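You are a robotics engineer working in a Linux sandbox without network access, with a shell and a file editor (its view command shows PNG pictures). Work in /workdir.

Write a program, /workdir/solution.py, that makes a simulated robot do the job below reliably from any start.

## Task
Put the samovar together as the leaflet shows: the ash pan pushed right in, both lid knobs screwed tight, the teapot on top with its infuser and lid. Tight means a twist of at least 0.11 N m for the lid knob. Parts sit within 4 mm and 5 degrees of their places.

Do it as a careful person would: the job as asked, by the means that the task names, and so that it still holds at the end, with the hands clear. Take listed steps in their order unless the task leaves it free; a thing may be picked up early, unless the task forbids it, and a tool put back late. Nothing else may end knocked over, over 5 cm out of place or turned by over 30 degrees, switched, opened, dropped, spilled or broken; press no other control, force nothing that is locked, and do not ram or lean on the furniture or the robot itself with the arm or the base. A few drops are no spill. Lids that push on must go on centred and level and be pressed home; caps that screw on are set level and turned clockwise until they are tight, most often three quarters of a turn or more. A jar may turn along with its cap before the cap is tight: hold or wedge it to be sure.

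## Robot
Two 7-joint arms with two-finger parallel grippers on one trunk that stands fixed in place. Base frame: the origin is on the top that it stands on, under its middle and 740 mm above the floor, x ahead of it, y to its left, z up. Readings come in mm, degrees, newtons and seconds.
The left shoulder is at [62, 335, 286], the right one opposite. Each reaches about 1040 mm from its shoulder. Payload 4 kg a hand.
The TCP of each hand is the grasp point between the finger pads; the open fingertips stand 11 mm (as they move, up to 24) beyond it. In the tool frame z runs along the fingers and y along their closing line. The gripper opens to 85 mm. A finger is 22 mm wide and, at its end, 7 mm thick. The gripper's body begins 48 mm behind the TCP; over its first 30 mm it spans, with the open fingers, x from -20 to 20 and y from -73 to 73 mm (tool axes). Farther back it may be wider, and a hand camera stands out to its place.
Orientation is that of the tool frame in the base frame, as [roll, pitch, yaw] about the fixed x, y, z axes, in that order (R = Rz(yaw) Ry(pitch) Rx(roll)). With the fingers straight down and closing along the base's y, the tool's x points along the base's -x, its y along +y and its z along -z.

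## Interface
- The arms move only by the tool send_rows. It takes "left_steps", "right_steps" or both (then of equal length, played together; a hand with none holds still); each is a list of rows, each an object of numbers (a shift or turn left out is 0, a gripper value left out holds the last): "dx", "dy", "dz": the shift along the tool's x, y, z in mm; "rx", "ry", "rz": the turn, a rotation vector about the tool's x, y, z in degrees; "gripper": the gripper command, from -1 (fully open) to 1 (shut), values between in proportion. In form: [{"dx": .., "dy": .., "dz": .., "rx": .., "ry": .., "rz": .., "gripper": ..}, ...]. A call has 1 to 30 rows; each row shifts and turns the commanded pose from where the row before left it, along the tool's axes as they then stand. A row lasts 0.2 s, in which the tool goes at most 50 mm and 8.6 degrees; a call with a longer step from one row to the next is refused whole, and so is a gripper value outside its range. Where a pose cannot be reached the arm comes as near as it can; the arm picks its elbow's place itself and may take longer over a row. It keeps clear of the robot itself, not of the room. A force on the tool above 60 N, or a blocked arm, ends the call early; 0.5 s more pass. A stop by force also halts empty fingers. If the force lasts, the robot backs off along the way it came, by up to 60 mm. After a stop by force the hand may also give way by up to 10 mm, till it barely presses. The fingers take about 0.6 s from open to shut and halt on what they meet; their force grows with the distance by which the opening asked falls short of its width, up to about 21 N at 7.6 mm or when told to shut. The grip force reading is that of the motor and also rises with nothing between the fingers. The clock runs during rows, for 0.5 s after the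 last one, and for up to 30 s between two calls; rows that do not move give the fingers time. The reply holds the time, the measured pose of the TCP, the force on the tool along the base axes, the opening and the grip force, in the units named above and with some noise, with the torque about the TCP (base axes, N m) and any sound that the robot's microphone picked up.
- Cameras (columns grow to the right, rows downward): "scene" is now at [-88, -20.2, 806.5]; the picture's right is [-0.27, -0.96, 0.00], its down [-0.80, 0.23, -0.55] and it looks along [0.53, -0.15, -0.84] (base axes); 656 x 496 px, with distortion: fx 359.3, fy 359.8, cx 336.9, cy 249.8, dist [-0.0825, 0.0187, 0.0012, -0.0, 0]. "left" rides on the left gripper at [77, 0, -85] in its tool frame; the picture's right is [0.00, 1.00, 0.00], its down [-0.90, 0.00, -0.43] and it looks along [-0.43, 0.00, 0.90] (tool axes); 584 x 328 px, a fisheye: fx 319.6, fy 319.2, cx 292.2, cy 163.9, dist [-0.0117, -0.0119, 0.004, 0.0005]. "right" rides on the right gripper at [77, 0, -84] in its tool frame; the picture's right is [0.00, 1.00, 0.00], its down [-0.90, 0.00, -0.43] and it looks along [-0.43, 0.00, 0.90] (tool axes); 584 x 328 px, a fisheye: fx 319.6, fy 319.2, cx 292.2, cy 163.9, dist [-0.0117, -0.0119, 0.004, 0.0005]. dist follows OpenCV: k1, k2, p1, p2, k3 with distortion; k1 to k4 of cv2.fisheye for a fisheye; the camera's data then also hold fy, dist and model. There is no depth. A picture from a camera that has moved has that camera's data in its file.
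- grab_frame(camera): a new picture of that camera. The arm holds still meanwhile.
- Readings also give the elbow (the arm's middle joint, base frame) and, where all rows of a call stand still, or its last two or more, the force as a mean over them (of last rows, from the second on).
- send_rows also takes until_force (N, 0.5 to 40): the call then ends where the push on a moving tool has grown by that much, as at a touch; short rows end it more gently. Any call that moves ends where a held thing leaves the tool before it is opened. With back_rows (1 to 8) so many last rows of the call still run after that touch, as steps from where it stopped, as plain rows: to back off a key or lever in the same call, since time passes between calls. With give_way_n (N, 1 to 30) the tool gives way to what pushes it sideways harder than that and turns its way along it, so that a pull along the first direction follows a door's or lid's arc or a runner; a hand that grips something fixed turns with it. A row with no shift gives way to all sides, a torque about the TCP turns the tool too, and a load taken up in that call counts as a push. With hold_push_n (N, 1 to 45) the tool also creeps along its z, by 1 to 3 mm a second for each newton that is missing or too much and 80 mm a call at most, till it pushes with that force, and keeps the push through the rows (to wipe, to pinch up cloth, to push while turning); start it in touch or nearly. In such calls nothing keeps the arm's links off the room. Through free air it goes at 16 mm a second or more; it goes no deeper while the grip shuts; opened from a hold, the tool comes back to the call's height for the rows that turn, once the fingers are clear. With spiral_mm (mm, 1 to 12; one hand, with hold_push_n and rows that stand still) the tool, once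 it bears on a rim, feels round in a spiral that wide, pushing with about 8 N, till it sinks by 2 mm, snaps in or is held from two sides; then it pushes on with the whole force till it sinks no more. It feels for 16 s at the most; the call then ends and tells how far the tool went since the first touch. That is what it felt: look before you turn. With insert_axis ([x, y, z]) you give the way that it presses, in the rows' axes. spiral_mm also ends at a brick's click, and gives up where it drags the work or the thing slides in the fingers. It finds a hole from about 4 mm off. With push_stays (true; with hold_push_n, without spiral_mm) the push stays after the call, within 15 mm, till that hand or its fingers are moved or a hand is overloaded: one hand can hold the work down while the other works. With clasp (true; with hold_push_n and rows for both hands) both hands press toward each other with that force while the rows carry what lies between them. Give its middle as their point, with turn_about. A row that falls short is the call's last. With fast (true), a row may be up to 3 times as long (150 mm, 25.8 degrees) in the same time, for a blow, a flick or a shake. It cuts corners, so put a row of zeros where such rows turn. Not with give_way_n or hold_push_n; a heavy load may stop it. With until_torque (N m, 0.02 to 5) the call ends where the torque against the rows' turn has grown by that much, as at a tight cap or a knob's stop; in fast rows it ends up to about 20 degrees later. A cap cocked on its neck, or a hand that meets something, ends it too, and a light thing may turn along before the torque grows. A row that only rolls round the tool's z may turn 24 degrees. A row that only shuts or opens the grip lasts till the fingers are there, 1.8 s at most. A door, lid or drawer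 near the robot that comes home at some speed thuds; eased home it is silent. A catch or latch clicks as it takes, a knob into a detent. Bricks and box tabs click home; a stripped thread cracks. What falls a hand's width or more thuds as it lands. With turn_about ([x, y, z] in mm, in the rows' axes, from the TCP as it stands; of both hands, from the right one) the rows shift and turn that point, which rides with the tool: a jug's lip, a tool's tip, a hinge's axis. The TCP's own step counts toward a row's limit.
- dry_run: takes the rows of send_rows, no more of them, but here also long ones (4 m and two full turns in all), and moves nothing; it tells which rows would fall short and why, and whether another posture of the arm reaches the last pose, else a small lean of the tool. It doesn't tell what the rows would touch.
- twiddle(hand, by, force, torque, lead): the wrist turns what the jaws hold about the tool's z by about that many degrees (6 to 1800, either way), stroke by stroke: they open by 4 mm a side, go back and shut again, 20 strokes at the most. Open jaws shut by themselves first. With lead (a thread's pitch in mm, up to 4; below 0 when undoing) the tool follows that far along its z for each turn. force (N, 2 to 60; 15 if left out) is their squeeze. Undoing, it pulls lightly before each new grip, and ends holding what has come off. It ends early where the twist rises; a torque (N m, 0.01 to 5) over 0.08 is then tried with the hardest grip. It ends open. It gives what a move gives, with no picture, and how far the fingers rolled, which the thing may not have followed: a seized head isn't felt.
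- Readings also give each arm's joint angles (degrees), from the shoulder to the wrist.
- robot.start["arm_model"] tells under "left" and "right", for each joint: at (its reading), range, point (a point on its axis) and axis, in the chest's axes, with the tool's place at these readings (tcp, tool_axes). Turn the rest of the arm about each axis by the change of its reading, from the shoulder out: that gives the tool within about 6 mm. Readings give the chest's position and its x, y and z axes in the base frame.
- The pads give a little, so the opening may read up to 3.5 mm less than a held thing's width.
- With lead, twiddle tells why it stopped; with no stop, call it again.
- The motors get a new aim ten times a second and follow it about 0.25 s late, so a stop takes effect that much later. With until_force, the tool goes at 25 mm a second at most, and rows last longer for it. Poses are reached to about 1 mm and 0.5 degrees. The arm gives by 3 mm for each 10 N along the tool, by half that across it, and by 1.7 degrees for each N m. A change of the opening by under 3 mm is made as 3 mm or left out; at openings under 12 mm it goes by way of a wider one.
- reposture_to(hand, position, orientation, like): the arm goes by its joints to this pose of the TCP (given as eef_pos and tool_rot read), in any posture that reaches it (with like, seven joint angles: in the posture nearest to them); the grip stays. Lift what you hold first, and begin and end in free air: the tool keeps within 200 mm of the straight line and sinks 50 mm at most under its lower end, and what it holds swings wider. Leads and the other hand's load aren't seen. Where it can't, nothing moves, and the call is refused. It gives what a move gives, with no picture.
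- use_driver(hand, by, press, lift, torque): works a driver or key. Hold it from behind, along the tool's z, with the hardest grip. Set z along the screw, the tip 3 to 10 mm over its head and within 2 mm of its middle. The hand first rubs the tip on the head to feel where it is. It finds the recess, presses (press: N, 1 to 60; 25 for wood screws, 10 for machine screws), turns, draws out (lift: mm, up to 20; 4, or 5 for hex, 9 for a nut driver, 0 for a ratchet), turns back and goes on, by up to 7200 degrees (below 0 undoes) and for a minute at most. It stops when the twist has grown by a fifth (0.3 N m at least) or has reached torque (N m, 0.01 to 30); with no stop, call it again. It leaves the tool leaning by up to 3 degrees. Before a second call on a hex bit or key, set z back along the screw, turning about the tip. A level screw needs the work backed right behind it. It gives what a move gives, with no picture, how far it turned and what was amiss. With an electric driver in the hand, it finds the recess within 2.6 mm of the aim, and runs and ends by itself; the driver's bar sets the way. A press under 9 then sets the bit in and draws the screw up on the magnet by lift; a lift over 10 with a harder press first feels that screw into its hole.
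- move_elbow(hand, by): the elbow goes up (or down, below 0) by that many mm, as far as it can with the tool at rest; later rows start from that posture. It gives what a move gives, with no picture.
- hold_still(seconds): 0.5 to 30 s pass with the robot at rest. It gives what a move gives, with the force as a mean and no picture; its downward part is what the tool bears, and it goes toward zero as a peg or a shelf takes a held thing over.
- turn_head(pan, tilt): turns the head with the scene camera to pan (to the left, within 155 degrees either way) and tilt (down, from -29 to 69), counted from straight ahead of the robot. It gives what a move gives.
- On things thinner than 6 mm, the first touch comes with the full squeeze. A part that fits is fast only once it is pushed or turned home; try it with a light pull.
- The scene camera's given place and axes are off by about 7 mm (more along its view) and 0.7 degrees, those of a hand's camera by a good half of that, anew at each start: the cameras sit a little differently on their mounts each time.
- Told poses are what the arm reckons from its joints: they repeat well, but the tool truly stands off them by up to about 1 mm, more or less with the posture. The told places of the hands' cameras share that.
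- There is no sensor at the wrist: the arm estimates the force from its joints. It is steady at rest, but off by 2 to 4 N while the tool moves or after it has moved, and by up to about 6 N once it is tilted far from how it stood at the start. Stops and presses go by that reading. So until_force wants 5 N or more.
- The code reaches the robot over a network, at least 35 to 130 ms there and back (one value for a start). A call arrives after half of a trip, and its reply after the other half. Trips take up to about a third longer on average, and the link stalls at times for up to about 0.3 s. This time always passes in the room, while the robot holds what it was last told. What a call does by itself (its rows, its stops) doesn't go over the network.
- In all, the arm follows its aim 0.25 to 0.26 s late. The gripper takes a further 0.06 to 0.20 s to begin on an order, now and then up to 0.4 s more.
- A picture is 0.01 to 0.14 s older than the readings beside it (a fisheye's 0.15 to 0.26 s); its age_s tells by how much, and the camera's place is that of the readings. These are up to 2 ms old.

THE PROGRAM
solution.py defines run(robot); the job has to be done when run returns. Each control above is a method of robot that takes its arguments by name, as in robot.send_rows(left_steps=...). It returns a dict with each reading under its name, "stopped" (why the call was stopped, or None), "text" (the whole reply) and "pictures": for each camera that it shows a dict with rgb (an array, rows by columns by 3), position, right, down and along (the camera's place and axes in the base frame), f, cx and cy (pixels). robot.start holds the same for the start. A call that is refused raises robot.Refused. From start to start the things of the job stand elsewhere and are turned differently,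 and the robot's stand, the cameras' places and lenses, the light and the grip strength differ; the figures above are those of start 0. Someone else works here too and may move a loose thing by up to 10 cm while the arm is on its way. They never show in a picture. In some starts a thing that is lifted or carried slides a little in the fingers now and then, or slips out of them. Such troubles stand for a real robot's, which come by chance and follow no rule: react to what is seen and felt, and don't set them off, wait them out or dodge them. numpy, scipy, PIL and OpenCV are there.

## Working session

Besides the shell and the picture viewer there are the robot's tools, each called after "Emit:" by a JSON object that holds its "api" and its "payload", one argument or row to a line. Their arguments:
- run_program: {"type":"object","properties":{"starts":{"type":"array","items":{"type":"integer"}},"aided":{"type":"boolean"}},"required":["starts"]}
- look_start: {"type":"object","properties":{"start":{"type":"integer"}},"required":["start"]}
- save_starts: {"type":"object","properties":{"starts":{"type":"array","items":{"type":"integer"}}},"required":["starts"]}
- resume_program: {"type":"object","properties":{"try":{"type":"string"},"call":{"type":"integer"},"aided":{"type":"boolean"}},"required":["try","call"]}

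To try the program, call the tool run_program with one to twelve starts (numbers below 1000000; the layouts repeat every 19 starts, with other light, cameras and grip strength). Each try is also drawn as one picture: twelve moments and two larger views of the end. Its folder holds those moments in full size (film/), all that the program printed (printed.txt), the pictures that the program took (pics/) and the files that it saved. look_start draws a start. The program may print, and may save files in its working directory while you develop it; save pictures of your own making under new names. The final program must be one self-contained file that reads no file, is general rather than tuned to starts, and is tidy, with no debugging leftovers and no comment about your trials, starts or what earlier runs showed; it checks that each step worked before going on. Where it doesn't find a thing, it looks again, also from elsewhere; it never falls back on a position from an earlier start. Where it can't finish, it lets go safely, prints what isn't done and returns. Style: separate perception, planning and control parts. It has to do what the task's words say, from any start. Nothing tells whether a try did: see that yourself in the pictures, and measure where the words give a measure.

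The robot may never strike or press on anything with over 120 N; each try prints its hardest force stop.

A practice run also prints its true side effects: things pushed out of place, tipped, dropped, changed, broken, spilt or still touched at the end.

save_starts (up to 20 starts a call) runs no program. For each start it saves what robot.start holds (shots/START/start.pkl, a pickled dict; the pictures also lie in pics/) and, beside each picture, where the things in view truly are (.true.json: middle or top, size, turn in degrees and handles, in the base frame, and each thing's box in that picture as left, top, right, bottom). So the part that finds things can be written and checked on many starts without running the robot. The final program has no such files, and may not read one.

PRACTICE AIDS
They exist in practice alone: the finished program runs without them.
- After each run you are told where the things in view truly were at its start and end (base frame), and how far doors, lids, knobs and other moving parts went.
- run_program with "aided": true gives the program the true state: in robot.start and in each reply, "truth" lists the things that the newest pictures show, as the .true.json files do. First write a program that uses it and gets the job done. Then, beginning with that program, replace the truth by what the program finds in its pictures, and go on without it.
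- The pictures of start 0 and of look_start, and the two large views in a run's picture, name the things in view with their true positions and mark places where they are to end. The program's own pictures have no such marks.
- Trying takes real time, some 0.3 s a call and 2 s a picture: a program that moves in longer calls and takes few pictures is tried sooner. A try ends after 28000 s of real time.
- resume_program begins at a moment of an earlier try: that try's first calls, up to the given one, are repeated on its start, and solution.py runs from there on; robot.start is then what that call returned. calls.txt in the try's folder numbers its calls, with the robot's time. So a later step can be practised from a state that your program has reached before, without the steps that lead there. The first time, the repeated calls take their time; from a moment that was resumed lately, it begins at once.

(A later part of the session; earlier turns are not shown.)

```bash
cd /workdir && cat src/d_body.py src/e_camera.py
```

```text
from c_parts import *  # DEV


def spin_matrices(axis, angles):
    K = np.cross(np.eye(3), axis)
    a = np.radians(angles)[:, None, None]
    return np.eye(3) + np.sin(a) * K + (1 - np.cos(a)) * (K @ K)


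def hand_balls(opening):
    """Balls (x, y, z, radius) that cover the gripper and its camera, in the tool's frame."""
    y, tip, knuckle = opening / 2, finger_tip(opening), 60 + opening / 12
    half = [(x, y + dy, tip - 0.5, 0.5) for x in (-10.5, 0, 10.5) for dy in (0.5, 6.5)]
    half += [(x, y + dy, tip - dz, 3.5) for x in (-7.5, 0, 7.5) for dy in (3.5, 9.5) for dz in (9, 17, 25, 33)]
    half += [(x, y + 11, tip - 42, 9) for x in (-7, 7)] + [(x, y + 21, tip - 52, 12) for x in (-8, 8)]
    half += [(x, knuckle - 13, tip - 86, 16) for x in (-7, 7)] + [(0, (y + knuckle) / 2 + 4, tip - 69, 17)]
    half += [(0, 18, -70, 24), (0, 44, -92, 24), (45, 25, -165, 36)]
    middle = [(0, 0, -100, 42), (0, 0, -125, 42), (0, 0, -150, 46), (78, 0, -99, 28), (50, 0, -122, 28)]
    return np.vstack([half, np.multiply(half, (1, -1, 1, 1)), middle])


class Arm:
    """Kinematics of one arm; joint angles come as arrays of shape (n, 7)."""

    # Balls that cover the links: between which joints, how far along, and the radius.
    LINKS = np.array([(0, 1, -0.6, 55), (0, 1, 0, 52), (0, 1, 0.5, 52), (1, 3, 0, 62), (1, 3, 0.15, 56), (1, 3, 0.3, 54),
                      (1, 3, 0.45, 54), (1, 3, 0.6, 54), (1, 3, 0.75, 56), (1, 3, 0.88, 60), (3, 5, 0, 66),
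                      (3, 5, 0.2, 56), (3, 5, 0.4, 50), (3, 5, 0.6, 48), (3, 5, 0.8, 52), (5, 6, 0, 56),
                      (5, 6, 0.35, 52), (5, 6, 0.7, 46), (5, 6, 1, 46), (5, 6, 1.3, 44)])

    def __init__(self, model, chest):
        points, axes = np.array(model["point"], float), unit(model["axis"])
        tool = pose(model["tcp"], Rotation.from_matrix(np.array(model["tool_axes"]).T).as_matrix())
        for i, angle in enumerate(model["at"]):
            back = pose(points[i]) @ turn(axes[i], -angle) @ pose(-points[i])
            points[i + 1:], axes[i + 1:] = apply(back, points[i + 1:]), axes[i + 1:] @ back[:3, :3].T
            tool = back @ tool
        self.points, self.axes, self.tool = apply(chest, points), axes @ chest[:3, :3].T, chest @ tool
        self.signs = np.sign(self.axes[:, 1] + self.axes[:, 2])
        self.clockwise = np.sign(self.axes[6] @ self.tool[:3, 2])  # the sense of the last joint
        self.low, self.high = np.array(model["range"], float).T
        self.low[5] = 5.0
        self.shoulder = self.points[1]
        self.upper, self.fore = self.points[3, 2] - self.points[1, 2], self.points[5, 2] - self.points[3, 2]
        self.hand = self.tool[2, 3] - self.points[5, 2]

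    def forward(self, q):
        """Joint points, joint axes and the tool's pose."""
        q = np.atleast_2d(q)
        R, p = np.tile(np.eye(3), (len(q), 1, 1)), np.tile(self.points[0], (len(q), 1))
        points, axes = np.empty((len(q), 7, 3)), np.empty((len(q), 7, 3))
        links = np.diff(np.vstack([self.points, self.tool[:3, 3]]), axis=0)
        for i in range(7):
            points[:, i], axes[:, i] = p, R @ self.axes[i]
            R = R @ spin_matrices(self.axes[i], q[:, i])
            p = p + R @ links[i]
        T = np.tile(np.eye(4), (len(q), 1, 1))
        T[:, :3, :3], T[:, :3, 3] = R @ self.tool[:3, :3], p
        return points, axes, T

    def tool_pose(self, q):
        return self.forward(q)[2][0]

    def link_balls(self, q):
        """The middles of the links' balls, and the tool's pose."""
        points, _, T = self.forward(q)
        a, b, s = self.LINKS[:, 0].astype(int), self.LINKS[:, 1].astype(int), self.LINKS[:, 2:3]
        return points[:, a] * (1 - s) + points[:, b] * s, T

    def balls(self, q, opening):
        """All balls of the arm in one posture."""
        links, T = self.link_balls(q)
        hand = hand_balls(opening)
        return np.vstack([np.c_[links[0], self.LINKS[:, 3]], np.c_[apply(T[0], hand[:, :3]), hand[:, 3]]])

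    def slack(self, q):
        """How far the joints are from their ends."""
        return np.minimum(q - self.low, self.high - q).min(axis=-1)

    def reaches(self, T):
        span = np.linalg.norm(T[..., :3, 3] - self.hand * T[..., :3, 2] - self.shoulder, axis=-1)
        return (span > 260) & (span < self.upper + self.fore - 8)

    def refine(self, q, T, rounds=5):
        """The postures nearest to q that put the tool at T, and which of them do."""
        q = np.array(q, float, ndmin=2)
        for i in range(rounds + 1):
            points, axes, now = self.forward(q)
            D = T[..., :3, :3] @ now[:, :3, :3].transpose(0, 2, 1)
            twist = 0.5 * np.stack([D[:, 2, 1] - D[:, 1, 2], D[:, 0, 2] - D[:, 2, 0], D[:, 1, 0] - D[:, 0, 1]], 1)
            error = np.hstack([T[..., :3, 3] - now[:, :3, 3], 300 * twist])
            done = np.linalg.norm(error, axis=1) < 0.3
            if i == rounds or done.all():
                return q, done
            J = np.concatenate([np.cross(axes, now[:, None, :3, 3] - points), 300 * axes], axis=2)
            step = J @ np.linalg.solve(J.transpose(0, 2, 1) @ J + 20 * np.eye(6), error[..., None])
            q += np.clip(np.degrees(step[..., 0]), -15, 15)

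    def postures(self, T):
        """Rough postures that put the tool at T with the elbow in a row of places."""
        if not self.reaches(T):
            return np.empty((0, 7))
        reach = T[:3, 3] - self.hand * T[:3, 2] - self.shoulder
        span = np.linalg.norm(reach)
        along = reach / span
        up = unit(Z - along * along[2] + 1e-6 * X)
        foot = (span ** 2 + self.upper ** 2 - self.fore ** 2) / (2 * span)
        a = np.radians(np.arange(-90, 91, 10))[:, None]
        elbow = foot * along + np.sqrt(self.upper ** 2 - foot ** 2) * (np.cos(a) * up + np.sin(a) * np.cross(along, up))
        side, elbow = np.repeat([1, -1], len(elbow)), np.tile(elbow, (2, 1))
        q1 = np.degrees(np.arctan2(side * elbow[:, 1], side * elbow[:, 0]))
        q2 = side * np.degrees(np.arccos(np.clip(elbow[:, 2] / self.upper, -1, 1)))
        R = spin_matrices(Z, q1) @ spin_matrices(Y, q2)
        fore = np.einsum("nji,nj->ni", R, unit(reach - elbow))
        q3, q4 = np.degrees(np.arctan2(fore[:, 1], fore[:, 0])), np.degrees(np.arccos(fore[:, 2]))
        R = R @ spin_matrices(Z, q3) @ spin_matrices(Y, q4)
        W = R.transpose(0, 2, 1) @ T[:3, :3] @ self.tool[:3, :3].T
        q5, q7 = np.degrees(np.arctan2(W[:, 1, 2], W[:, 0, 2])), np.degrees(np.arctan2(W[:, 2, 1], -W[:, 2, 0]))
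        q = np.column_stack([q1, q2, q3, q4, q5, np.degrees(np.arccos(np.clip(W[:, 2, 2], -1, 1))), q7]) * self.signs
        return q[self.slack(q) > 3]


@dataclass
class World:
    """What is known to stand where."""
    things: dict = field(default_factory=lambda: {"mast": np.eye(4), "head": np.eye(4)})
    table: tuple = None  # its pose and its half sizes
    fitted: list = field(default_factory=list)

    def changed(self, **poses):
        """A copy with some things elsewhere, or without those given as None."""
        things = {name: T for name, T in {**self.things, **poses}.items() if T is not None}
        return World(things, self.table, self.fitted)

    def middle(self, name):
        return apply(self.things[name], SHAPES[kind_of(name)].centre)

    def goal(self, seat):
        """Where a part is to sit, given where the part that carries it does."""
        boiler = self.things["boiler"]
        carrier = nearest_alike(seat.on, self.things[seat.on], boiler @ PLACES[seat.on])
        return pose([*apply(carrier @ inverse(PLACES[seat.on]), seat.place)[:2], seat.place[2]], boiler[:3, :3])

    def inside_table(self, points):
        T, half = self.table
        return (half - np.abs(apply(inverse(T), points)[..., :2])).min(-1)

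    def floor(self, points):
        """The height of what a loose part would rest on at these points."""
        if "block" not in self.things:
            return np.zeros(points.shape[:-1])
        return BLOCK[2] * (np.abs(apply(inverse(self.things["block"]), points)[..., :2]) < BLOCK[:2]).all(-1)

    def has_place(self, name, T):
        """Whether a thing at that pose would stand on the table and clear of the others."""
        shape = SHAPES[kind_of(name)]
        points = apply(T, np.vstack([shape.skin, shape.centre]))
        return self.inside_table(points[-1]) > -10 and self.changed(**{name: None}).room(points[None], 0.0)[0] > -6

    def room(self, centres, radii, enough=40.0):
        """The least gap between each set of balls and the table or the things on it."""
        points, radii = centres.reshape(-1, 3), np.broadcast_to(radii, centres.shape[:-1]).ravel()
        d = np.minimum(points[:, 2] - radii, enough)
        for name, T in self.things.items():
            shape = SHAPES[kind_of(name)]
            near = np.flatnonzero(np.sum((points - self.middle(name)) ** 2, 1) < (shape.radius + radii + enough) ** 2)
            if len(near):
                d[near] = np.minimum(d[near], shape.distance((points[near] - T[:3, 3]) @ T[:3, :3]) - radii[near])
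        return d.reshape(centres.shape[:-1]).min(-1)
from d_body import *  # DEV

# ======================================================================================
# Perception
# ======================================================================================


FAR = 1e5


class Picture:
    """One picture with its camera. Pixels are (column, row)."""

    def __init__(self, camera, data, mount=np.eye(4)):
        axes = Rotation.from_matrix(np.column_stack([data["right"], data["down"], data["along"]])).as_matrix()
        self.camera, self.told = camera, pose(data["position"], axes)
        self.T = self.told @ mount
        self.focal, self.middle = np.array([data["f"], data.get("fy", data["f"])]), np.array([data["cx"], data["cy"]])
        self.fisheye, self.dist = data.get("model") == "fisheye", np.array(data.get("dist", np.zeros(5)), float)
        self.rgb = np.asarray(data["rgb"], np.float32) / 255
        self.range = np.zeros(self.rgb.shape[:2], np.float32)  # how far each pixel sees before the robot is in the way
        self.range[3:-3, 3:-3] = FAR
        self.white = self.tints = self.light = None
        self.tool = self.opening = None  # of the hand that carries the camera

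    @property
    def eye(self):
        return self.T[:3, 3]

    @property
    def open(self):
        return self.range == FAR

    def distort(self, xy):
        k, r2 = self.dist, np.sum(xy ** 2, -1, keepdims=True)
        if self.fisheye:
            return xy * (1 + r2 * (k[0] + r2 * (k[1] + r2 * (k[2] + r2 * k[3]))))
        r2, cross = np.minimum(r2, 2.5), 2 * xy[..., :1] * xy[..., 1:]
        return xy * (1 + r2 * (k[0] + r2 * (k[1] + r2 * k[4]))) + k[2:4] * cross + k[3:1:-1] * (r2 + 2 * xy ** 2)

    def project(self, points):
        p = (points - self.eye) @ self.T[:3, :3]
        if self.fisheye:
            xy = unit(p[..., :2]) * np.minimum(np.arctan2(np.hypot(p[..., :1], p[..., 1:2]), p[..., 2:]), 1.6)
        else:
            xy = np.clip(p[..., :2] / np.maximum(p[..., 2:], 1.0), -5, 5)
        return self.distort(xy) * self.focal + self.middle

    def rays(self, pixels):
        xy = seen = (pixels - self.middle) / self.focal
        for _ in range(8):
            xy = xy + seen - self.distort(xy)
        r = np.linalg.norm(xy, axis=-1, keepdims=True)
        p = np.concatenate([unit(xy) * np.sin(r), np.cos(r)] if self.fisheye else [xy, np.ones_like(r)], -1)
        return unit(p) @ self.T[:3, :3].T

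    def on_level(self, pixels, z=0.0):
        rays = self.rays(pixels)
        return self.eye + rays * (z - self.eye[2]) / np.minimum(rays[..., 2:], -0.02)

    def pixel_size(self, point):
        return np.linalg.norm(point - self.eye) / self.focal[0]

    def silhouette(self, lumps, grow=0):
        """A mask of what these convex sets of points cover."""
        mask = np.zeros(self.range.shape, np.uint8)
        for points in lumps:
            points = points[(points - self.eye) @ self.T[:3, 2] > 5]
            if len(points):
                cv2.fillConvexPoly(mask, cv2.convexHull(self.project(points).round().astype(np.int32)), 1)
        return cv2.dilate(mask, np.ones((2 * grow + 1,) * 2, np.uint8)) > 0

    def outline_of(self, shape, T, grow=0):
        return self.silhouette((apply(T, points) for points in shape.lumps()), grow)

    def hide_balls(self, balls):
        a = np.linspace(0, 2 * np.pi, 12, endpoint=False)[:, None]
        circle = np.cos(a) * X + np.sin(a) * Y
        for ball in balls:
            way = ball[:3] - self.eye
            covered = self.silhouette([apply(frame(ball[:3], way, self.T[:3, 0]), (ball[3] + 8) * circle)])
            self.range[covered] = np.minimum(self.range[covered], np.linalg.norm(way) - ball[3])

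    def shows_at(self, pixels, depth):
        return sample(self.range, pixels, cv2.INTER_NEAREST) > depth

    def shows(self, points):
        return self.shows_at(self.project(points), np.linalg.norm(points - self.eye, axis=-1))

    def unmasked(self):
        twin = copy.copy(self)
        twin.range = np.full_like(self.range, FAR)
        return twin

    def balance(self, world, white=None):
        """Takes the table's colour as white, or the one given if little of the table shows."""
        pixels = np.mgrid[0:self.rgb.shape[1]:5, 0:self.rgb.shape[0]:5].reshape(2, -1).T.astype(float)
        points, smooth = self.on_level(pixels), cv2.GaussianBlur(self.rgb, (0, 0), 0.7)
        bare = (world.inside_table(points) > 20) & self.shows(points)
        bare[bare] = cast_all(world.things, self.eye, self.rays(pixels[bare]))[1] == TABLE
        if bare.sum() > 150 or white is None:
            white = table_white(sample(smooth, pixels[bare] if bare.sum() > 150 else pixels))
        self.white, self.tints = white, tints(smooth, white).astype(np.float32)
        self.light = cv2.GaussianBlur((self.rgb * 0.75 / white.mean()).astype(np.float32) ** 2.2, (0, 0), 0.6)


def in_sight(things):
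    return [(name, T) for name, T in things.items() if name not in ("head", "wall")]


def cast_all(things, eye, rays):
    """Distance, material, normal and owner of the first surface that each ray meets."""
    depth, material = eye[2] / np.maximum(-rays[:, 2], 1e-3), np.full(len(rays), TABLE)
    normal, owner = np.tile(Z, (len(rays), 1)), np.full(len(rays), "", object)
    for name, T in in_sight(things):
        d, m, n = SHAPES[kind_of(name)].cast(apply(inverse(T), eye), rays @ T[:3, :3])
        first = d < depth
        depth[first], material[first], normal[first], owner[first] = d[first], m[first], n[first] @ T[:3, :3].T, name
    return depth, material, normal, owner


def sample(image, pixels, how=cv2.INTER_LINEAR):
    """The image's values at pixels of any array shape; zero outside."""
    flat = pixels.reshape(-1, 2).astype(np.float32)
    padded = np.vstack([flat, np.zeros((1000 - len(flat) % 1000, 2), np.float32)]).reshape(-1, 1000, 2)
    return cv2.remap(image, padded, None, how).reshape(-1, *image.shape[2:])[:len(flat)].reshape(pixels.shape[:-1] + image.shape[2:])


def tints(rgb, white):
    """Redness, yellowness and brightness as logarithms, all zero for the table."""
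    log = np.log(rgb / white + 0.03)
    return np.stack([log[..., 0] - log[..., 1], log[..., 1] - log[..., 2], np.log(np.mean(rgb / white, -1) + 0.03)], -1)


# Each material's tints lie along a line: its end in the shade, its end in the light, and the spread about it.
TINTS = np.array([
    [(0.01, 0.02, -0.45), (0.00, 0.00, 0.10), (0.025, 0.03, 0.22)],
    [(0.64, 0.56, -0.90), (0.17, 0.18, 0.00), (0.07, 0.08, 0.40)],
    [(0.32, 1.15, -1.50), (0.08, 0.27, 0.00), (0.07, 0.15, 0.42)],
    [(0.25, 0.37, -0.95), (0.17, 0.24, 0.00), (0.04, 0.05, 0.22)],
    [(-0.9, -0.1, -0.90), (-0.2, -0.04, -0.3), (0.10, 0.07, 0.32)],
    [(0.12, 0.12, -2.60), (0.03, 0.01, -1.10), (0.08, 0.08, 0.25)],
    [(0.30, 0.18, -2.00), (0.18, 0.09, -0.75), (0.06, 0.08, 0.25)],
    [(0.06, 0.07, -1.75), (0.01, 0.02, -0.70), (0.045, 0.05, 0.22)],
    [(0.02, 0.02, -0.75), (0.00, 0.00, 0.25), (0.045, 0.05, 0.30)],
    [(0.03, 0.04, -0.60), (0.00, 0.00, 0.20), (0.06, 0.06, 0.28)],
    [(0.17, 0.12, -3.20), (0.08, 0.08, -1.80), (0.14, 0.15, 0.32)],
    [(0.00, 0.00, -2.00), (0.00, 0.00, 0.00), (9.00, 9.00, 9.00)],
], np.float32)

# How plainly an edge between two materials shows.
CONTRAST = np.clip(0.3 + cdist(*[TINTS[:, :2].mean(1) * (1.5, 1.5, 0.7)] * 2), 0, 1)


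def misfit(tint, material):
    shade, light, spread = np.moveaxis(TINTS[material], -2, 0)
    off, line = (tint - shade) / spread, (light - shade) / spread
    along, length = np.einsum("...i,...i", off, line), np.sum(line ** 2, -1)
    nearest = np.clip(along / length, 0, 1)
    return np.einsum("...i,...i", off, off) - nearest * (2 * along - nearest * length)


def suits(tint, material):
    """From 0 to 1, how well tints suit a material."""
    return 1 / (1 + (misfit(tint, material) / 10) ** 2)


def likelihood(tint, material):
    shade, light, spread = TINTS[material]
    volume = 2 * np.pi * np.prod(spread) * (2.5 + np.linalg.norm((light - shade) / spread))
    return np.maximum(-misfit(tint, material) / 2 - np.log(volume), -5)


def table_white(rgb):
    """The table's colour among these samples: the commonest of the pale, bright ones."""
    t = tints(rgb, np.ones(3))
    rgb = rgb[np.abs(t[:, :2]).max(1) < max(0.25, np.percentile(np.abs(t[:, :2]).max(1), 5))]
    white = np.median(rgb[rgb.mean(1) >= np.percentile(rgb.mean(1), 50)], 0)
    t = tints(rgb, white)
    return np.median(rgb[(np.abs(t[:, :2]).max(1) < 0.08) & (np.abs(t[:, 2]) < 0.3)], 0)


def find_table(pictures):
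    """The rectangle that holds most of what looks like the table: its pose, with x lengthwise, and half sizes."""
    cell, reach = 8.0, 1400
    grid = np.mgrid[-reach:reach:cell, -reach:reach:cell, 0:1].transpose(1, 2, 3, 0)[:, :, 0]
    ahead = (np.abs(grid[..., 0] - 250) < 250) & (np.abs(grid[..., 1]) < 300)
    votes, counts = np.zeros((2, *grid.shape[:2]), np.float32)
    for picture in pictures:
        seen, rgb = picture.shows(grid), sample(cv2.blur(picture.rgb, (3, 3)), picture.project(grid))
        if (seen & ahead).sum() > 300:
            t = tints(rgb, table_white(rgb[seen & ahead]))
            votes += seen * np.where((np.abs(t[..., :2]).max(-1) < 0.07) & (t[..., 2] > -0.5), 1, -1)
            counts += seen
    patches = ndimage.label(ndimage.binary_opening(votes > 0))[0]
    votes[(votes > 0) & ~np.isin(patches, patches[ahead & (patches > 0)])] = 0
    votes, best = votes / np.maximum(counts, 1) - 0.02, (-np.inf,)
    for yaw in np.arange(-45, 45, 1.0):
        turned = sample(votes, (grid @ rotation(Z, yaw).T)[..., 1::-1] / cell + reach / cell)
        total, low, high = cv2.integral(turned), np.full(2, len(votes) // 2 - 15), np.full(2, len(votes) // 2 + 15)
        for axis in (0, 1) * 3:
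            sums = np.take(total, high[1 - axis], 1 - axis) - np.take(total, low[1 - axis], 1 - axis)
            high[axis] = np.argmax(sums - np.minimum.accumulate(sums))
            low[axis] = np.argmin(sums[:high[axis] + 1])
        best = max(best, (sums[high[1]] - sums[low[1]], yaw, *low, *high))
    low, high = (np.reshape(best[2:], (2, 2)) - 0.5) * cell - reach
    T, half = turn(Z, best[1]) @ shift(*(low + high) / 2), (high - low) / 2
    return (T, half) if half[0] > half[1] else (T @ turn(Z, 90), half[::-1])


def wall_behind(table, leaflet):
    """The wall runs along the table's long edge at the leaflet's back."""
    T, half = table
    if T[:3, 1] @ leaflet[:3, 1] < 0:
        T = T @ turn(Z, 180)
    return T @ shift(y=min(half[1], TABLE_DEPTH - half[1]) + 10)
```

```bash
cd /workdir && cat src/f_vision.py
```

```text
from e_camera import *  # DEV


class Faces:
    """Samples of one thing's surface that a picture should show, and the share of the thing that they are."""

    def __init__(self, picture, things, name):
        shape, T = SHAPES[kind_of(name)], things[name]
        corners = picture.project(apply(T, shape.skin))
        low, high = corners.min(0) - 2, corners.max(0) + 2
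        self.step = max(1.0, np.sqrt(np.prod(high - low) / 1000))
        pixels = np.mgrid[low[0]:high[0]:self.step, low[1]:high[1]:self.step].reshape(2, -1).T
        rays = picture.rays(pixels)
        depth, material, _ = shape.cast(apply(inverse(T), picture.eye), rays @ T[:3, :3])
        hit = np.flatnonzero(np.isfinite(depth))
        others = {each: pose for each, pose in things.items() if each != name}
        seen = hit[(cast_all(others, picture.eye, rays[hit])[0] > depth[hit] - 2) & picture.shows_at(pixels[hit], depth[hit])]
        self.points, self.pixels = picture.eye + rays[seen] * depth[seen, None], pixels[seen]
        self.material, self.share = material[seen], len(seen) / max(len(hit), 1)


class Edges:
    """Samples of one thing's edges that a picture should show."""

    def __init__(self, picture, things, name, spacing=None):
        shape, T, eye = SHAPES[kind_of(name)], things[name], picture.eye
        size = picture.pixel_size(apply(T, shape.centre))
        points, tangents = shape.edges(apply(inverse(T), eye), size * (spacing or np.clip(shape.radius / size / 20, 1.5, 4)))
        points, tangents = apply(T, points), tangents @ T[:3, :3].T
        sides = np.cross(unit(points - eye), tangents)
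        keep = picture.shows(points) & (np.linalg.norm(sides, axis=1) > 0.3)
        points, tangents, sides = points[keep], tangents[keep], unit(sides[keep])
        rays = unit(np.vstack([unit(points - eye) + way * sides for way in (-3e-4, 3e-4)]))
        depth, material, normal, _ = (np.array(np.split(each, 2)) for each in cast_all(things, eye, rays))
        depth = depth - np.linalg.norm(points - eye, axis=1)
        sharp = (np.abs(depth[0] - depth[1]) > 3) | (material[0] != material[1])
        keep = (depth.max(0) > -1.5) & (np.abs(depth.min(0)) < 5) & (sharp | (np.sum(normal[0] * normal[1], 1) < 0.7))
        self.materials, self.worth = material[:, keep], np.where(sharp, CONTRAST[material[0], material[1]], 0.15)[keep]
        self.lay(picture, points[keep], tangents[keep])

    def lay(self, picture, points, tangents):
        """Finds where the samples lie in the picture and how they run there."""
        self.picture, self.points, self.pixels = picture, points, picture.project(points)
        sides = unit(np.cross(points - picture.eye, tangents))
        self.along = unit(picture.project(points + 0.01 * tangents) - self.pixels)
        across = (picture.project(points + 0.01 * sides) - self.pixels) / 0.01
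        across -= self.along * np.sum(across * self.along, 1, keepdims=True)
        self.across, self.slopes = unit(across), sides * np.linalg.norm(across, axis=1, keepdims=True)
        self.direction = np.round(np.arctan2(across[:, 1], across[:, 0]) * 6 / np.pi).astype(int) % 6

    def matches(self, reach):
        """Where steps in colour lie across each sample, in pixels, and how much each looks like that edge."""
        picture, s = self.picture, np.arange(-reach - 1.5, reach + 1.51, 0.5)
        line = self.pixels[:, None] + self.across[:, None] * s[:, None]
        lines = np.array([sample(picture.light, line + k * self.along[:, None]) for k in (-1, 0, 1)])
        light = lines.mean(0)
        step = np.linalg.norm(light[:, 2:] - light[:, :-2], axis=2)
        slant = np.linalg.norm(lines[2] - lines[0], axis=2)[:, 3:-3] / 2
        before, peak, after = step[:, 1:-3], step[:, 2:-2], step[:, 3:-1]
        strength = (peak - slant) / (light[:, 3:-3].mean(2) + 0.005) ** 0.55
        shown = picture.shows_at(line[:, 3:-3], np.linalg.norm(self.points - picture.eye, axis=1)[:, None])
        strength *= (peak >= before) & (peak > after) & shown
        tint = sample(picture.tints, line)
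        colours = suits(tint[:, :-6], self.materials[0, :, None]) + suits(tint[:, 6:], self.materials[1, :, None])
        offsets = s[3:-3] + np.clip(0.25 * (before - after) / np.minimum(before - 2 * peak + after, -1e-9), -0.3, 0.3)
        return offsets, np.clip((strength - 0.03) / 0.2, 0, 2) ** 0.7 * (0.3 + 0.35 * colours)

    def rates(self, pivot):
        """How many pixels the samples move for each shift and turn of the pivot's frame."""
        turning = np.radians(np.cross(self.points - pivot[:3, 3], self.slopes))
        return np.hstack([self.slopes @ pivot[:3, :3], turning @ pivot[:3, :3]])


class PadEdges(Edges):
    """Samples of the edges of the finger pads, as the hand's own camera sees them."""

    def __init__(self, picture):
        lines = PAD_LINES + (0, picture.opening / 2, finger_tip(picture.opening))
        lines = apply(picture.tool, np.vstack([lines, lines * (1, -1, 1)]))
        points, tangents = along_lines(lines, 1.0)
        self.materials, self.worth = np.full((2, len(points)), ANY), np.ones(len(points))
        self.lay(picture.unmasked(), points, tangents)


@dataclass
class Group:
    """Things that move as one, and how far they may be off in shifts and turns of the pivot's frame."""
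    names: list
    pivot: np.ndarray
    freedom: tuple
    focus: float = np.inf  # edges farther than this from the pivot count little


def screw(x):
    return pose(x[:3], Rotation.from_rotvec(x[3:], degrees=True).as_matrix())


def adjust(pictures, things, groups, reaches=(5, 2.5), mount=np.zeros(6)):
    """Moves the groups till their edges lie on those in the pictures. Given a freedom, the camera's mount moves too."""
    spread, start = np.concatenate([*(group.freedom for group in groups), mount]) + 1e-4, dict(things)
    x, things, mounted = np.zeros(len(spread)), dict(things), [picture.T for picture in pictures]
    for reach in reaches:
        rows = []
        for picture, (k, group) in itertools.product(pictures, enumerate(groups)):
            for name in group.names:
                edges = Edges(picture, things, name)
                J = np.zeros((len(edges.points), len(x)))
                J[:, 6 * k:6 * k + 6], J[:, -6:] = edges.rates(group.pivot), -edges.rates(picture.T)
                found, strength = edges.matches(reach)
                near = np.exp(-np.sum((edges.points - group.pivot[:3, 3]) ** 2, 1) / group.focus ** 2)
                rows.append((J, found + (J @ x)[:, None], strength, edges.worth * (0.05 + near)))
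        for picture in (picture for picture in pictures if mount.any() and picture.tool is not None):
            edges = PadEdges(picture)
            J = np.hstack([np.zeros((len(edges.points), len(x) - 6)), -edges.rates(picture.T)])
            found, strength = edges.matches(min(reach, 3))
            found, strength = (np.pad(each, ((0, 0), (0, rows[0][1].shape[1] - strength.shape[1]))) for each in
                               np.broadcast_arrays(found, strength))
            rows.append((J, found + (J @ x)[:, None], strength, edges.worth))
        J, offsets, strengths, worth = map(np.concatenate, zip(*rows))
        for width in np.geomspace(reach * 0.7, 0.6, 10):
            odds = strengths * np.exp(-0.5 * ((offsets - (J @ x)[:, None]) / width) ** 2)
            odds *= (worth / (odds.sum(1) + 0.15))[:, None]
            x = np.linalg.solve(J.T @ (J * odds.sum(1)[:, None]) + np.diag(spread ** -2.0), J.T @ np.sum(odds * offsets, 1))
        for k, group in enumerate(groups):
            change = group.pivot @ screw(x[6 * k:6 * k + 6]) @ inverse(group.pivot)
            things.update({name: change @ start[name] for name in group.names})
        for picture, T in zip(pictures, mounted):
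            picture.T = T @ screw(x[-6:])
    return things


@dataclass
class Verdict:
    """How much of a thing is in view, and how well its edges and colours agree with the picture."""
    share: float
    edges: float
    colours: float

    @property
    def quality(self):
        return self.edges * self.colours

    @property
    def found(self):
        return self.share > 0.35 and self.quality > 0.5 + 0.15 * (1 - self.share)


def judge(picture, things, name):
    faces, edges = Faces(picture, things, name), Edges(picture, things, name)
    if len(faces.points) < 10 or len(edges.points) < 10:
        return Verdict(0.0, 0.0, 0.0)
    offsets, strengths = edges.matches(2.0)
    support = np.minimum(2 * strengths, 1) * np.exp(-0.5 * (offsets / 1.2) ** 2)
    colours = suits(sample(picture.tints, faces.pixels), faces.material)
    return Verdict(faces.share, np.average(support.max(1), weights=edges.worth), colours.mean())


def edge_maps(picture):
    """For each of six directions and each pixel, what speaks for an edge."""
    smooth = cv2.GaussianBlur(picture.rgb, (0, 0), 0.7)
    dx, dy = (cv2.Sobel(smooth, -1, *way, scale=1 / 8) / (smooth.mean(2, keepdims=True) + 0.2) for way in ((1, 0), (0, 1)))
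    steps = [np.abs(dx * np.cos(a) + dy * np.sin(a)).max(2) for a in np.arange(6, dtype=np.float32) * np.pi / 6]
    return np.array([cv2.GaussianBlur(np.clip(18 * (step - across) - 0.2, 0, 1.3), (0, 0), 0.8) - 0.25
                     for step, across in zip(steps, steps[3:] + steps[:3])])


def shift_to_pads(pictures):
    """The shift of a hand's camera, in its own frame, with which the pads are where its pictures show them."""
    picture, edges = pictures[0], PadEdges(pictures[0])
    maps = np.sum([edge_maps(each) for each in pictures], 0)
    shifts = np.mgrid[-10:10.1:0.8, -10:10.1:0.8, -15:15.1:1.5].reshape(3, -1).T
    pixels = picture.project(edges.points - (shifts @ picture.T[:3, :3].T)[:, None])
    scores = sum(sample(maps[i], pixels[:, edges.direction == i]).sum(1) for i in range(6))
    return pose(shifts[scores.argmax()])


SEEDS = dict(boiler=2, lid=2, infuser=8, knob=5, handle=5)


class Evidence:
    """For each pixel, what speaks for each material and for edges of six directions, beyond the things known."""

    def __init__(self, picture, world):
        self.picture = picture
        self.likely = np.array([likelihood(picture.tints, material) for material in range(ANY)])
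        self.known = np.logaddexp(self.likely[TABLE], -2.5)
        T, half = world.table
        top = apply(T, np.mgrid[-1:1:40j, -1:1:40j, 0:1].reshape(3, -1).T * [*(half - 8), 0])
        self.clear = picture.open & picture.silhouette([top])
        self.steps, self.stack = edge_maps(picture), None
        for name, T in in_sight(world.things):
            self.explain(name, T)

    def explain(self, name, T):
        covered = self.picture.outline_of(SHAPES[kind_of(name)], T, 1)
        if name == "block":
            self.known[covered] = np.logaddexp(self.likely[WOOD][covered], -2.5)
            self.steps[:, covered] *= 0.5
        else:
            self.clear &= ~covered
        self.stack = None

    def at(self, channels, pixels):
        if self.stack is None:
            self.stack = np.concatenate([np.clip((self.likely - self.known) / 2, -1, 1), self.steps]) * self.clear
            self.stack[[STEEL, CREAM]] = 0
            self.stack[:, [0, -1]] = self.stack[:, :, [0, -1]] = 0
        height, width = self.clear.shape
        columns, rows = (np.clip(pixels[..., i] + 0.5, 0, end - 1).astype(np.int32) for i, end in enumerate((width, height)))
        return self.stack.ravel()[(channels * height + rows) * width + columns]

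    def slide(self, kind, T, step, count):
        """The best of the poses that lie on a level grid about T, after its score."""
        picture, things = self.picture.unmasked(), {kind: T}
        faces = Faces(picture, things, kind)
        edges = Edges(picture, things, kind, 1.5 * faces.step)
        plain = faces.material < ANY
        points, channels = np.vstack([faces.points[plain], edges.points]), np.r_[faces.material[plain], ANY + edges.direction]
        weights = np.r_[np.full(plain.sum(), faces.step), 5 * edges.worth] * faces.step
        offsets = step * np.mgrid[-count:count + 1, -count:count + 1].reshape(2, -1).T
        pixels = picture.project(points)
        rates = np.array([(picture.project(points + axis) - pixels).ravel() for axis in (X, Y)])
        scores = self.at(channels, pixels + (offsets @ rates).reshape(len(offsets), -1, 2)) @ weights
        return scores.max(), moved(T, [*offsets[scores.argmax()], 0])

    def best_near(self, kind, rest, spot, span):
        """The best pose of a part that rests in that way within span of a spot on its floor, after its score."""
        shape, size, upright = SHAPES[kind], self.picture.pixel_size(spot), rest[0] % 180 == rest[1] % 180 == 0
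        period = 360 if not upright else 0 if REPEATS[kind] == ROUND else 360 / REPEATS[kind]
        step, bulky = max(1.3 * size, span / 10), upright and kind in ("boiler", "lid", "teapot")
        rounds = [(np.arange(0, period, 60 if bulky else 20), step, int(span / step) + 1), ([-7, 0, 7], step / 2.5, 4)]
        rounds += [(np.arange(0, period, 10), step / 6, 1)] * bulky + [([-3, 0, 3], step / 6, 3)]
        score, T = 0.0, resting(kind, rest, spot[0], spot[1], 0, spot[2])
        for yaws, step, count in rounds:
            about = pose(T[:3, 3] if bulky else apply(T, shape.centre))
            tries = [self.slide(kind, about @ turn(Z, yaw) @ inverse(about) @ T, step, count) for yaw in (yaws if period else [0])]
            score, T = max(tries, key=lambda found: found[0])
            if score < 0:
                break
        return score, T

    def seeds(self, kind, world):
        """Spots on the table or the block where the part's colours gather."""
        shape, (T, half), cell = SHAPES[kind], world.table, 4.0
        grid = apply(T, np.mgrid[-half[0]:half[0]:cell, -half[1]:half[1]:cell, 0:1].transpose(1, 2, 3, 0)[:, :, 0])
        grid[..., 2] = world.floor(grid)
        pixels = self.picture.project(grid + shape.centre[2] * Z)
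        signs = np.maximum(0, np.max([self.at(material, pixels) for material in SIGNS[kind]], 0))
        busy = np.maximum(0, np.max([self.at(ANY + direction, pixels) for direction in range(6)], 0))
        signs, busy = (ndimage.gaussian_filter(each, shape.radius / cell / 3.5) for each in (signs, busy))
        signs *= np.minimum(1, 12 * busy)
        peaks = (signs == ndimage.maximum_filter(signs, int(1.5 * shape.radius / cell) | 1)) & (signs > 0.05)
        return grid[peaks][np.argsort(-signs[peaks])]


def level_group(world, name, slack=8.0, yaw=10.0):
    """A thing on its own, free to shift and turn on its floor."""
    return Group([name], pose(world.middle(name)), (slack, slack, 0, 0, 0, yaw))


def discover(picture, world, names, fallen=()):
    """Looks all over the table for these things, and returns the poses of those that it finds."""
    evidence, found, world = Evidence(picture, world), {}, world.changed()

    def candidates(name):
        kind = kind_of(name)
        for spot in evidence.seeds(kind, world)[:SEEDS.get(kind, 3)]:
            for rest in RESTS[kind][:None if kind in (*fallen, "knob") else 1]:
                score, T = evidence.best_near(kind, rest, spot, SHAPES[kind].radius * 0.6 + 6)
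                for flip in FLIPS.get(kind, [0]) if score > 0 else []:
                    there = world.changed(**{name: T @ turn(Z, flip)})
                    things = adjust([picture], there.things, [level_group(there, name)], (4, 2))
                    verdict = judge(picture, things, name)
                    if verdict.found and world.has_place(name, things[name]):
                        yield evidence.slide(kind, things[name], 0.0, 0)[0] * verdict.quality ** 2, name, things[name]

    for batch in (["boiler"], ["lid", "block", "teapot"], ["ring", "potlid", "pan", "insert"], ["infuser", "knob", "handle"]):
        for _ in range(2):
            wanted = {kind_of(name): name for name in reversed(names) if kind_of(name) in batch and name not in found}
            offers = sorted((offer for name in wanted.values() for offer in candidates(name)), key=lambda offer: -offer[0])
            for _, name, T in offers:
                if name not in found and world.has_place(name, T):
                    found[name] = world.things[name] = T
                    evidence.explain(name, T)
            if not offers:
                break
    return found


def find_leaflet(pictures, world):
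    """Where the leaflet's rows of drawings match best: how many of the twelve do, and its pose."""
    panels = np.array([(x, y, 0) for y in (220, 131, 40) for x in (-147, -49, 49, 147)])
    hues = np.array([1, 1, 1, 1, 1, 1, 1, 1, -1, -1, 1, 1])
    marks = apply(LEAFLET_FACE, panels[:, None] + [(-8, -8, 0), (8, -8, 0), (0, 8, 0), (-44, 0, 0), (44, 0, 0)])
    layers = []
    for picture in pictures:
        shown = picture.open & ~np.any([picture.outline_of(SHAPES[kind_of(name)], T, 2) for name, T in in_sight(world.things)
                                        if name != "leaflet"], 0)
        layers.append(np.dstack([picture.tints[..., 0], suits(picture.tints, CREAM), shown]).astype(np.float32))

    def match(spots, R):
        scores = []
        for picture, layer in zip(pictures, layers):
            red, paper, shown = np.moveaxis(sample(layer, picture.project(spots[:, None, None] + marks @ R.T)), -1, 0)
            ink = np.clip(hues * (red[..., :3].mean(-1) - red[..., 3:].mean(-1)) / (0.09 + 0.04 * hues), 0, 1)
            facing = (picture.eye - spots - R @ LEAFLET_FACE[:3, 3]) @ R @ LEAFLET_FACE[:3, 2] > 30
            scores.append((1.5 * ink * paper[..., 3:].min(-1) - 0.5) * shown.min(-1) * facing[:, None])
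        total = np.sum(scores, (0, 2))
        return total.max(), np.max(scores, 0)[total.argmax()].sum(), pose(spots[total.argmax()], R)

    T, half = world.table
    back = np.mgrid[100 - half[0]:half[0] - 100:16, 0:half[1] - 60:16, 0:1].reshape(3, -1).T
    best = max((match(apply(T, back * side), T[:3, :3] @ rotation(Z, 90 - 90 * side + yaw))
                for side in (1, -1) for yaw in range(-42, 43, 6)), key=lambda found: found[0])[2]
    near = np.mgrid[-20:21:4, -20:21:4, 0:1].reshape(3, -1).T + best[:3, 3]
    return max((match(near, best[:3, :3] @ rotation(Z, yaw)) for yaw in range(-6, 7)), key=lambda found: found[0])[1:]
```

```bash
cd /workdir && cat src/f_watch.py src/h_control.py
```

```text
from f_vision import *  # DEV

NAMES = ["boiler", "block"] + [seat.name for seat in SEATS]
HAND_MOUNT = np.array([3, 3, 3, 0.4, 0.4, 0.4])
HEAD_MOUNT = np.array([6, 6, 9, 0.8, 0.8, 0.8])


class Watcher:
    """Keeps the world up to date from pictures."""

    def __init__(self):
        self.world = World()
        self.mounts, self.whites = {}, {}
        self.grain = {}  # for each thing, the size of a pixel where it was last measured
        self.lost, self.fallen = set(), set()
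        self.drawings = 0.0  # how many of the leaflet's drawings were made out
        self.spots = np.mgrid[-200:1200:35, -900:900:35, 12:13].reshape(3, -1).T.astype(float)
        self.searched = np.zeros(len(self.spots), bool)

    def picture(self, camera, data, bodies):
        """A picture with the robot masked out. Each body holds an arm's balls, its tool's pose and its opening."""
        picture = Picture(camera, data, self.mounts.get(camera, np.eye(4)))
        for hand, (balls, tool, opening) in bodies.items():
            picture.hide_balls(balls[:14] if hand == camera else balls)
            if hand == camera:
                picture.tool, picture.opening = tool, opening
                picture.range[picture.outline_of(fingers_shape(opening), tool, 3 if hand in self.mounts else 7)] = 0
        if self.world.table is not None:
            picture.balance(self.world, self.whites.get(camera))
            self.whites[camera] = picture.white
        return picture

    def missing(self):
        return [name for name in NAMES if name not in self.world.things or name in self.lost]

    def note(self, picture, name, T):
        self.world.things[name] = T
        self.grain[name] = picture.pixel_size(self.world.middle(name))
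        self.lost.discard(name)

    def lose(self, name, fell=False):
        self.lost.add(name)
        self.fallen |= {kind_of(name)} if fell else set()
        self.searched[:] = False

    def read_room(self, pictures):
        """Finds the table, the larger things, the leaflet and the wall."""
        world = self.world
        world.table = find_table([picture for picture in pictures if picture.camera == "scene"])
        for picture in pictures:
            picture.balance(world)
            wanted = [name for name in ("boiler", "lid") if name not in world.things]
            for name, T in discover(picture, world, wanted).items() if wanted else ():
                self.note(picture, name, T)
        self.drawings, world.things["leaflet"] = find_leaflet(pictures, world)
        world.things["wall"] = wall_behind(world.table, world.things["leaflet"])

    def sight_boiler(self, picture):
        """Finds the boiler anew, before anything is fitted to it."""
        found = discover(picture, World(table=self.world.table), ["boiler"])
        if found and picture.pixel_size(found["boiler"][:3, 3]) < 0.8 * self.grain.get("boiler", np.inf):
            self.note(picture, "boiler", found["boiler"])
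        return bool(found)

    def calibrate_hand(self, pictures):
        """Finds how a hand's camera sits on its mount from several views of the boiler, and which way that faces."""
        bare, trials = World(table=self.world.table), []
        evidences = [Evidence(picture, bare) for picture in pictures]
        boiler = [Group(["boiler"], self.world.things["boiler"], (8, 8, 0, 0, 0, 5))]
        things = adjust(pictures, {"boiler": boiler[0].pivot}, boiler, (12, 6), HAND_MOUNT)
        for flip in FLIPS["boiler"]:
            T = things["boiler"] @ turn(Z, flip)
            trials.append((sum(each.slide("boiler", T, 0.0, 0)[0] * each.picture.pixel_size(T[:3, 3]) ** 2 for each in evidences), T))
        things = adjust(pictures, {"boiler": max(trials, key=lambda trial: trial[0])[1]}, boiler, (4, 2), HAND_MOUNT)
        if np.median([judge(picture, things, "boiler").quality for picture in pictures]) < 0.45:
            raise Trouble("the views of the boiler don't agree")
        self.mounts[pictures[0].camera] = inverse(pictures[0].told) @ pictures[0].T
        self.note(pictures[-1], "boiler", things["boiler"])

    def calibrate_head(self, pictures):
        """Finds how the scene camera sits from the things that the hands have seen; forgets what only it has seen."""
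        picture, world = pictures[-1], self.world
        found = discover(picture, World(table=world.table), ["boiler"])
        if found:
            ways = [apply(T, (0, 0, 120)) - picture.eye for T in (found["boiler"], world.things["boiler"])]
            picture.T = pose(picture.eye, swing(*ways) @ picture.T[:3, :3])
        self.world = world = world.changed(**{name: None for name, grain in self.grain.items() if grain > 1.8})
        adjust([picture], world.things, [Group(list(set(NAMES) & set(world.things)), np.eye(4), np.zeros(6))], (6, 3, 2), HEAD_MOUNT)
        self.mounts["scene"] = inverse(picture.told) @ picture.T
        for each in pictures:
            each.T = each.told @ self.mounts["scene"]

    def review(self, picture, leave=()):
        """Checks the loose things that a picture shows, and looks in it for those that are missing."""
        world, absent, sought = self.world, set(), [name for name in self.missing() if name not in leave]
        for name in set(NAMES[1:]) - {*world.fitted, *leave, *sought}:
            if Faces(picture, world.things, name).share > 0.6:
                things = adjust([picture], world.things, [level_group(world, name, 3, 4)], (4, 2))
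                verdict, finer = judge(picture, things, name), self.grain[name] / picture.pixel_size(world.middle(name))
                if verdict.quality < 0.3:
                    absent.add(name)
                if name in absent or finer > 1.5 or (finer > 0.8 and not verdict.found):
                    sought.append(name)
                elif finer > 0.8:
                    self.note(picture, name, things[name])
        found = discover(picture, world.changed(**dict.fromkeys(sought)), sought, self.fallen) if sought else {}
        for name, T in found.items():
            alikes = [each for each in sought if kind_of(each) == kind_of(name)]
            name = min(alikes, key=lambda each: self.strangeness(each, T, each in absent))
            self.note(picture, name, T)
            sought.remove(name)
        for name in absent.intersection(sought):
            self.lose(name)
        spots, rays = self.spots, unit(self.spots - picture.eye)
        distance = np.linalg.norm(spots - picture.eye, axis=1)
        self.searched |= picture.shows(spots) & (distance < 520) & (cast_all(world.things, picture.eye, rays)[0] > distance - 40)

    def strangeness(self, name, T, absent):
        """How unlikely it is that the thing seen at T is the one of that name."""
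        if name not in self.world.things:
            return 60.0
        distance = np.linalg.norm(apply(T, SHAPES[kind_of(name)].centre) - self.world.middle(name))
        return min(distance, 50.0) if absent or name in self.lost else distance

    def spot_to_search(self, name):
        """Where to look next for a thing; None when all of the table has been searched."""
        left = ~self.searched & (self.world.inside_table(self.spots) > 0)
        left &= self.world.changed(**{name: None}).room(self.spots[:, None], 0.0) > 5
        if not left.any():
            return None
        likely = self.world.middle(name if name in self.world.things else "boiler")
        spots = self.spots[left]
        worth = np.exp(-cdist(spots, spots, "sqeuclidean") / 130 ** 2) @ np.exp(-np.linalg.norm(spots - likely, axis=1) / 150)
        return spots[worth.argmax()]

    def give_up_on(self, spot):
        self.searched |= np.linalg.norm(self.spots - spot, axis=1) < 80

    def measure(self, pictures, name):
        """Measures a loose part from close by."""
        world, kind = self.world, kind_of(name)
        T = world.things[name]
        steady = T[2, 2] > 0.999 and abs(T[2, 3]) < 1
        group = Group([name], pose(world.middle(name)), (3, 3, 0, 0, 0, 6) if steady else (3, 3, 1.5, 2, 2, 6))
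        things = adjust(pictures, world.things, [group], (6, 3, 2))
        verdicts = [judge(picture, things, name) for picture in pictures]
        if not any(verdict.found for verdict in verdicts) or any(v.share > 0.5 and v.quality < 0.3 for v in verdicts):
            self.lose(name)
            raise Trouble(f"the {kind} is not where it was")
        self.note(pictures[-1], name, things[name])

    def follow_samovar(self, picture, focus=None):
        """Measures the boiler and all that is fitted to it as one, with most weight about a point."""
        world = self.world
        names, top = ["boiler", *world.fitted], "lid" if "lid" in world.fitted else "boiler"
        if Faces(picture, world.things, top).share < 0.1:
            return
        things = world.things
        for wide in (False, True):
            if wide:
                T = things[top]
                evidence = Evidence(picture, world.changed(**dict.fromkeys(names)))
                for span in (110, 20):
                    spot = np.append(apply(T, SHAPES[top].centre)[:2], things[top][2, 3])
                    T = evidence.best_near(top, (0, 0), spot, span)[1]
                change = nearest_alike(top, T, things[top]) @ inverse(things[top])
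                things = {**things, **{name: change @ things[name] for name in names}}
            pivot = things["boiler"] if focus is None else pose(focus)
            fitted = adjust([picture], things, [Group(names, things["boiler"], (5, 5, 0, 0, 0, 3))], (7, 3))
            fitted = adjust([picture], fitted, [Group(names, pivot, (1, 1, 0, 0, 0, 0.5), 45.0)], (2,))
            if judge(picture, fitted, top).quality > (0.5 if wide else 0.4):
                world.things.update(fitted)
                return
        raise Trouble("the samovar is not where it was")

    def in_fingers(self, picture, name, tool, held):
        """How the part in the fingers seems to lie in the tool's frame; None if it can't be made out."""
        best = None
        for dx, dz in [(0, 0), (0, 6), (0, 12), (5, 3), (-5, 3), (0, -5)]:
            things = {**self.world.things, name: tool @ shift(dx, 0, dz) @ held}
            things = adjust([picture], things, [Group([name], tool @ shift(z=15), (4, 0.4, 4, 0.5, 8, 0.5))], (7, 3, 2))
            quality = judge(picture, things, name).quality
            if quality > (best[0] if best else 0.4):
                best = quality, inverse(tool) @ things[name]
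            if quality > 0.62:
                break

    def apart(self, picture, name, A, B):
        """By how many pixels the edges of a thing at two poses lie apart."""
        edges = Edges(picture, {name: A}, name)
        moves = picture.project(apply(B @ inverse(A), edges.points)) - edges.pixels
        return np.sqrt(np.sum(edges.worth * np.sum(moves * edges.across, 1) ** 2) / (edges.worth.sum() + 1e-6))

    def inspect(self, pictures, name):
        """Measures a part that was just let go of; False if it is not there."""
        world = self.world
        freedom = (2, 2, 1.5, 2, 2, 4)
        things = adjust(pictures, world.things, [Group([name], pose(world.middle(name)), freedom)], (7, 3, 2))
        if max(judge(picture, things, name).quality for picture in pictures) < 0.4:
            return False
        self.note(pictures[-1], name, things[name])
        return True
from g_plan import *  # DEV
from f_watch import *  # DEV

# ======================================================================================
# Control
# ======================================================================================


class Rig:
    """The robot's controls, with poses as matrices."""

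    def __init__(self, robot):
        self.robot, self.reading = robot, robot.start
        chest = pose(self.reading["chest position"], np.array(self.reading["chest axes"]).T)
        self.arms = {hand: Arm(self.reading["arm_model"][hand], chest) for hand in HANDS}
        self.aims = {hand: self.tool(hand) for hand in HANDS}  # the commanded poses, from which rows go on

    def call(self, control, **arguments):
        """Runs a control and returns why it stopped early, if it did."""
        try:
            self.reading = getattr(self.robot, control)(**arguments)
        except self.robot.Refused as refusal:
            raise Trouble(f"{control} was refused: {refusal}") from refusal
        return self.reading["stopped"]

    def move(self, hand, aim, control, arguments):
        stopped = self.call(control, **arguments)
        distance, angle = gap(aim, self.tool(hand))
        if not stopped and (distance > 6 or angle > 4):
            stopped = "the arm fell short"
        self.aims[hand] = self.tool(hand) if stopped else aim
        return stopped

    def posture(self, hand):
        return np.array(self.reading[f"{hand}_joint angles"], float)

    def postures(self):
        return {hand: self.posture(hand) for hand in HANDS}

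    def tool(self, hand):
        R = Rotation.from_euler("xyz", self.reading[f"{hand}_tool_rot"], degrees=True).as_matrix()
        return pose(self.reading[f"{hand}_eef_pos"], R)

    def opening(self, hand):
        return self.reading[f"{hand}_opening"]

    def force(self, hand):
        return np.array(self.reading[f"{hand}_contact_force"], float)

    def bodies(self):
        return {hand: (arm.balls(self.posture(hand), self.opening(hand)), self.tool(hand), self.opening(hand))
                for hand, arm in self.arms.items()}

    def open_to(self, hand, opening):
        self.call("send_rows", **{f"{hand}_steps": [{"gripper": float(np.clip(1 - opening / 42.5, -1, 1))}]})

    def line(self, hand, target, step=25.0, **options):
        """Moves the tool straight to a pose, by about that many mm a row."""
        start = self.aims[hand]
        distance, angle = gap(start, target)
        count = int(np.clip(np.ceil(max(distance / step, angle / 5)), 1, 30))
        poses = [between(start, target, i / count) for i in range(count + 1)]
        moves = [inverse(a) @ b for a, b in zip(poses, poses[1:])]
        rows = [dict(zip(("dx", "dy", "dz", "rx", "ry", "rz"), map(float, [*m[:3, 3], *rotvec(m[:3, :3])]))) for m in moves]
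        return self.move(hand, target, "send_rows", {f"{hand}_steps": rows, **options})

    def roll_to(self, hand, angle):
        """Turns the last joint alone to that angle."""
        return self.swing_to(hand, np.append(self.posture(hand)[:6], angle))

    def swing_to(self, hand, q):
        """Goes to a posture by the joints."""
        T = self.arms[hand].tool_pose(q)
        angles = Rotation.from_matrix(T[:3, :3]).as_euler("xyz", degrees=True)
        return self.move(hand, T, "reposture_to", dict(hand=hand, position=T[:3, 3].tolist(), orientation=angles.tolist(), like=q.tolist()))

    def twiddle(self, hand, **options):
        stopped = self.call("twiddle", hand=hand, **options)
        self.aims[hand] = self.tool(hand)
        return stopped

    def frame(self, camera):
        return self.robot.grab_frame(camera=camera)["pictures"][camera]
```

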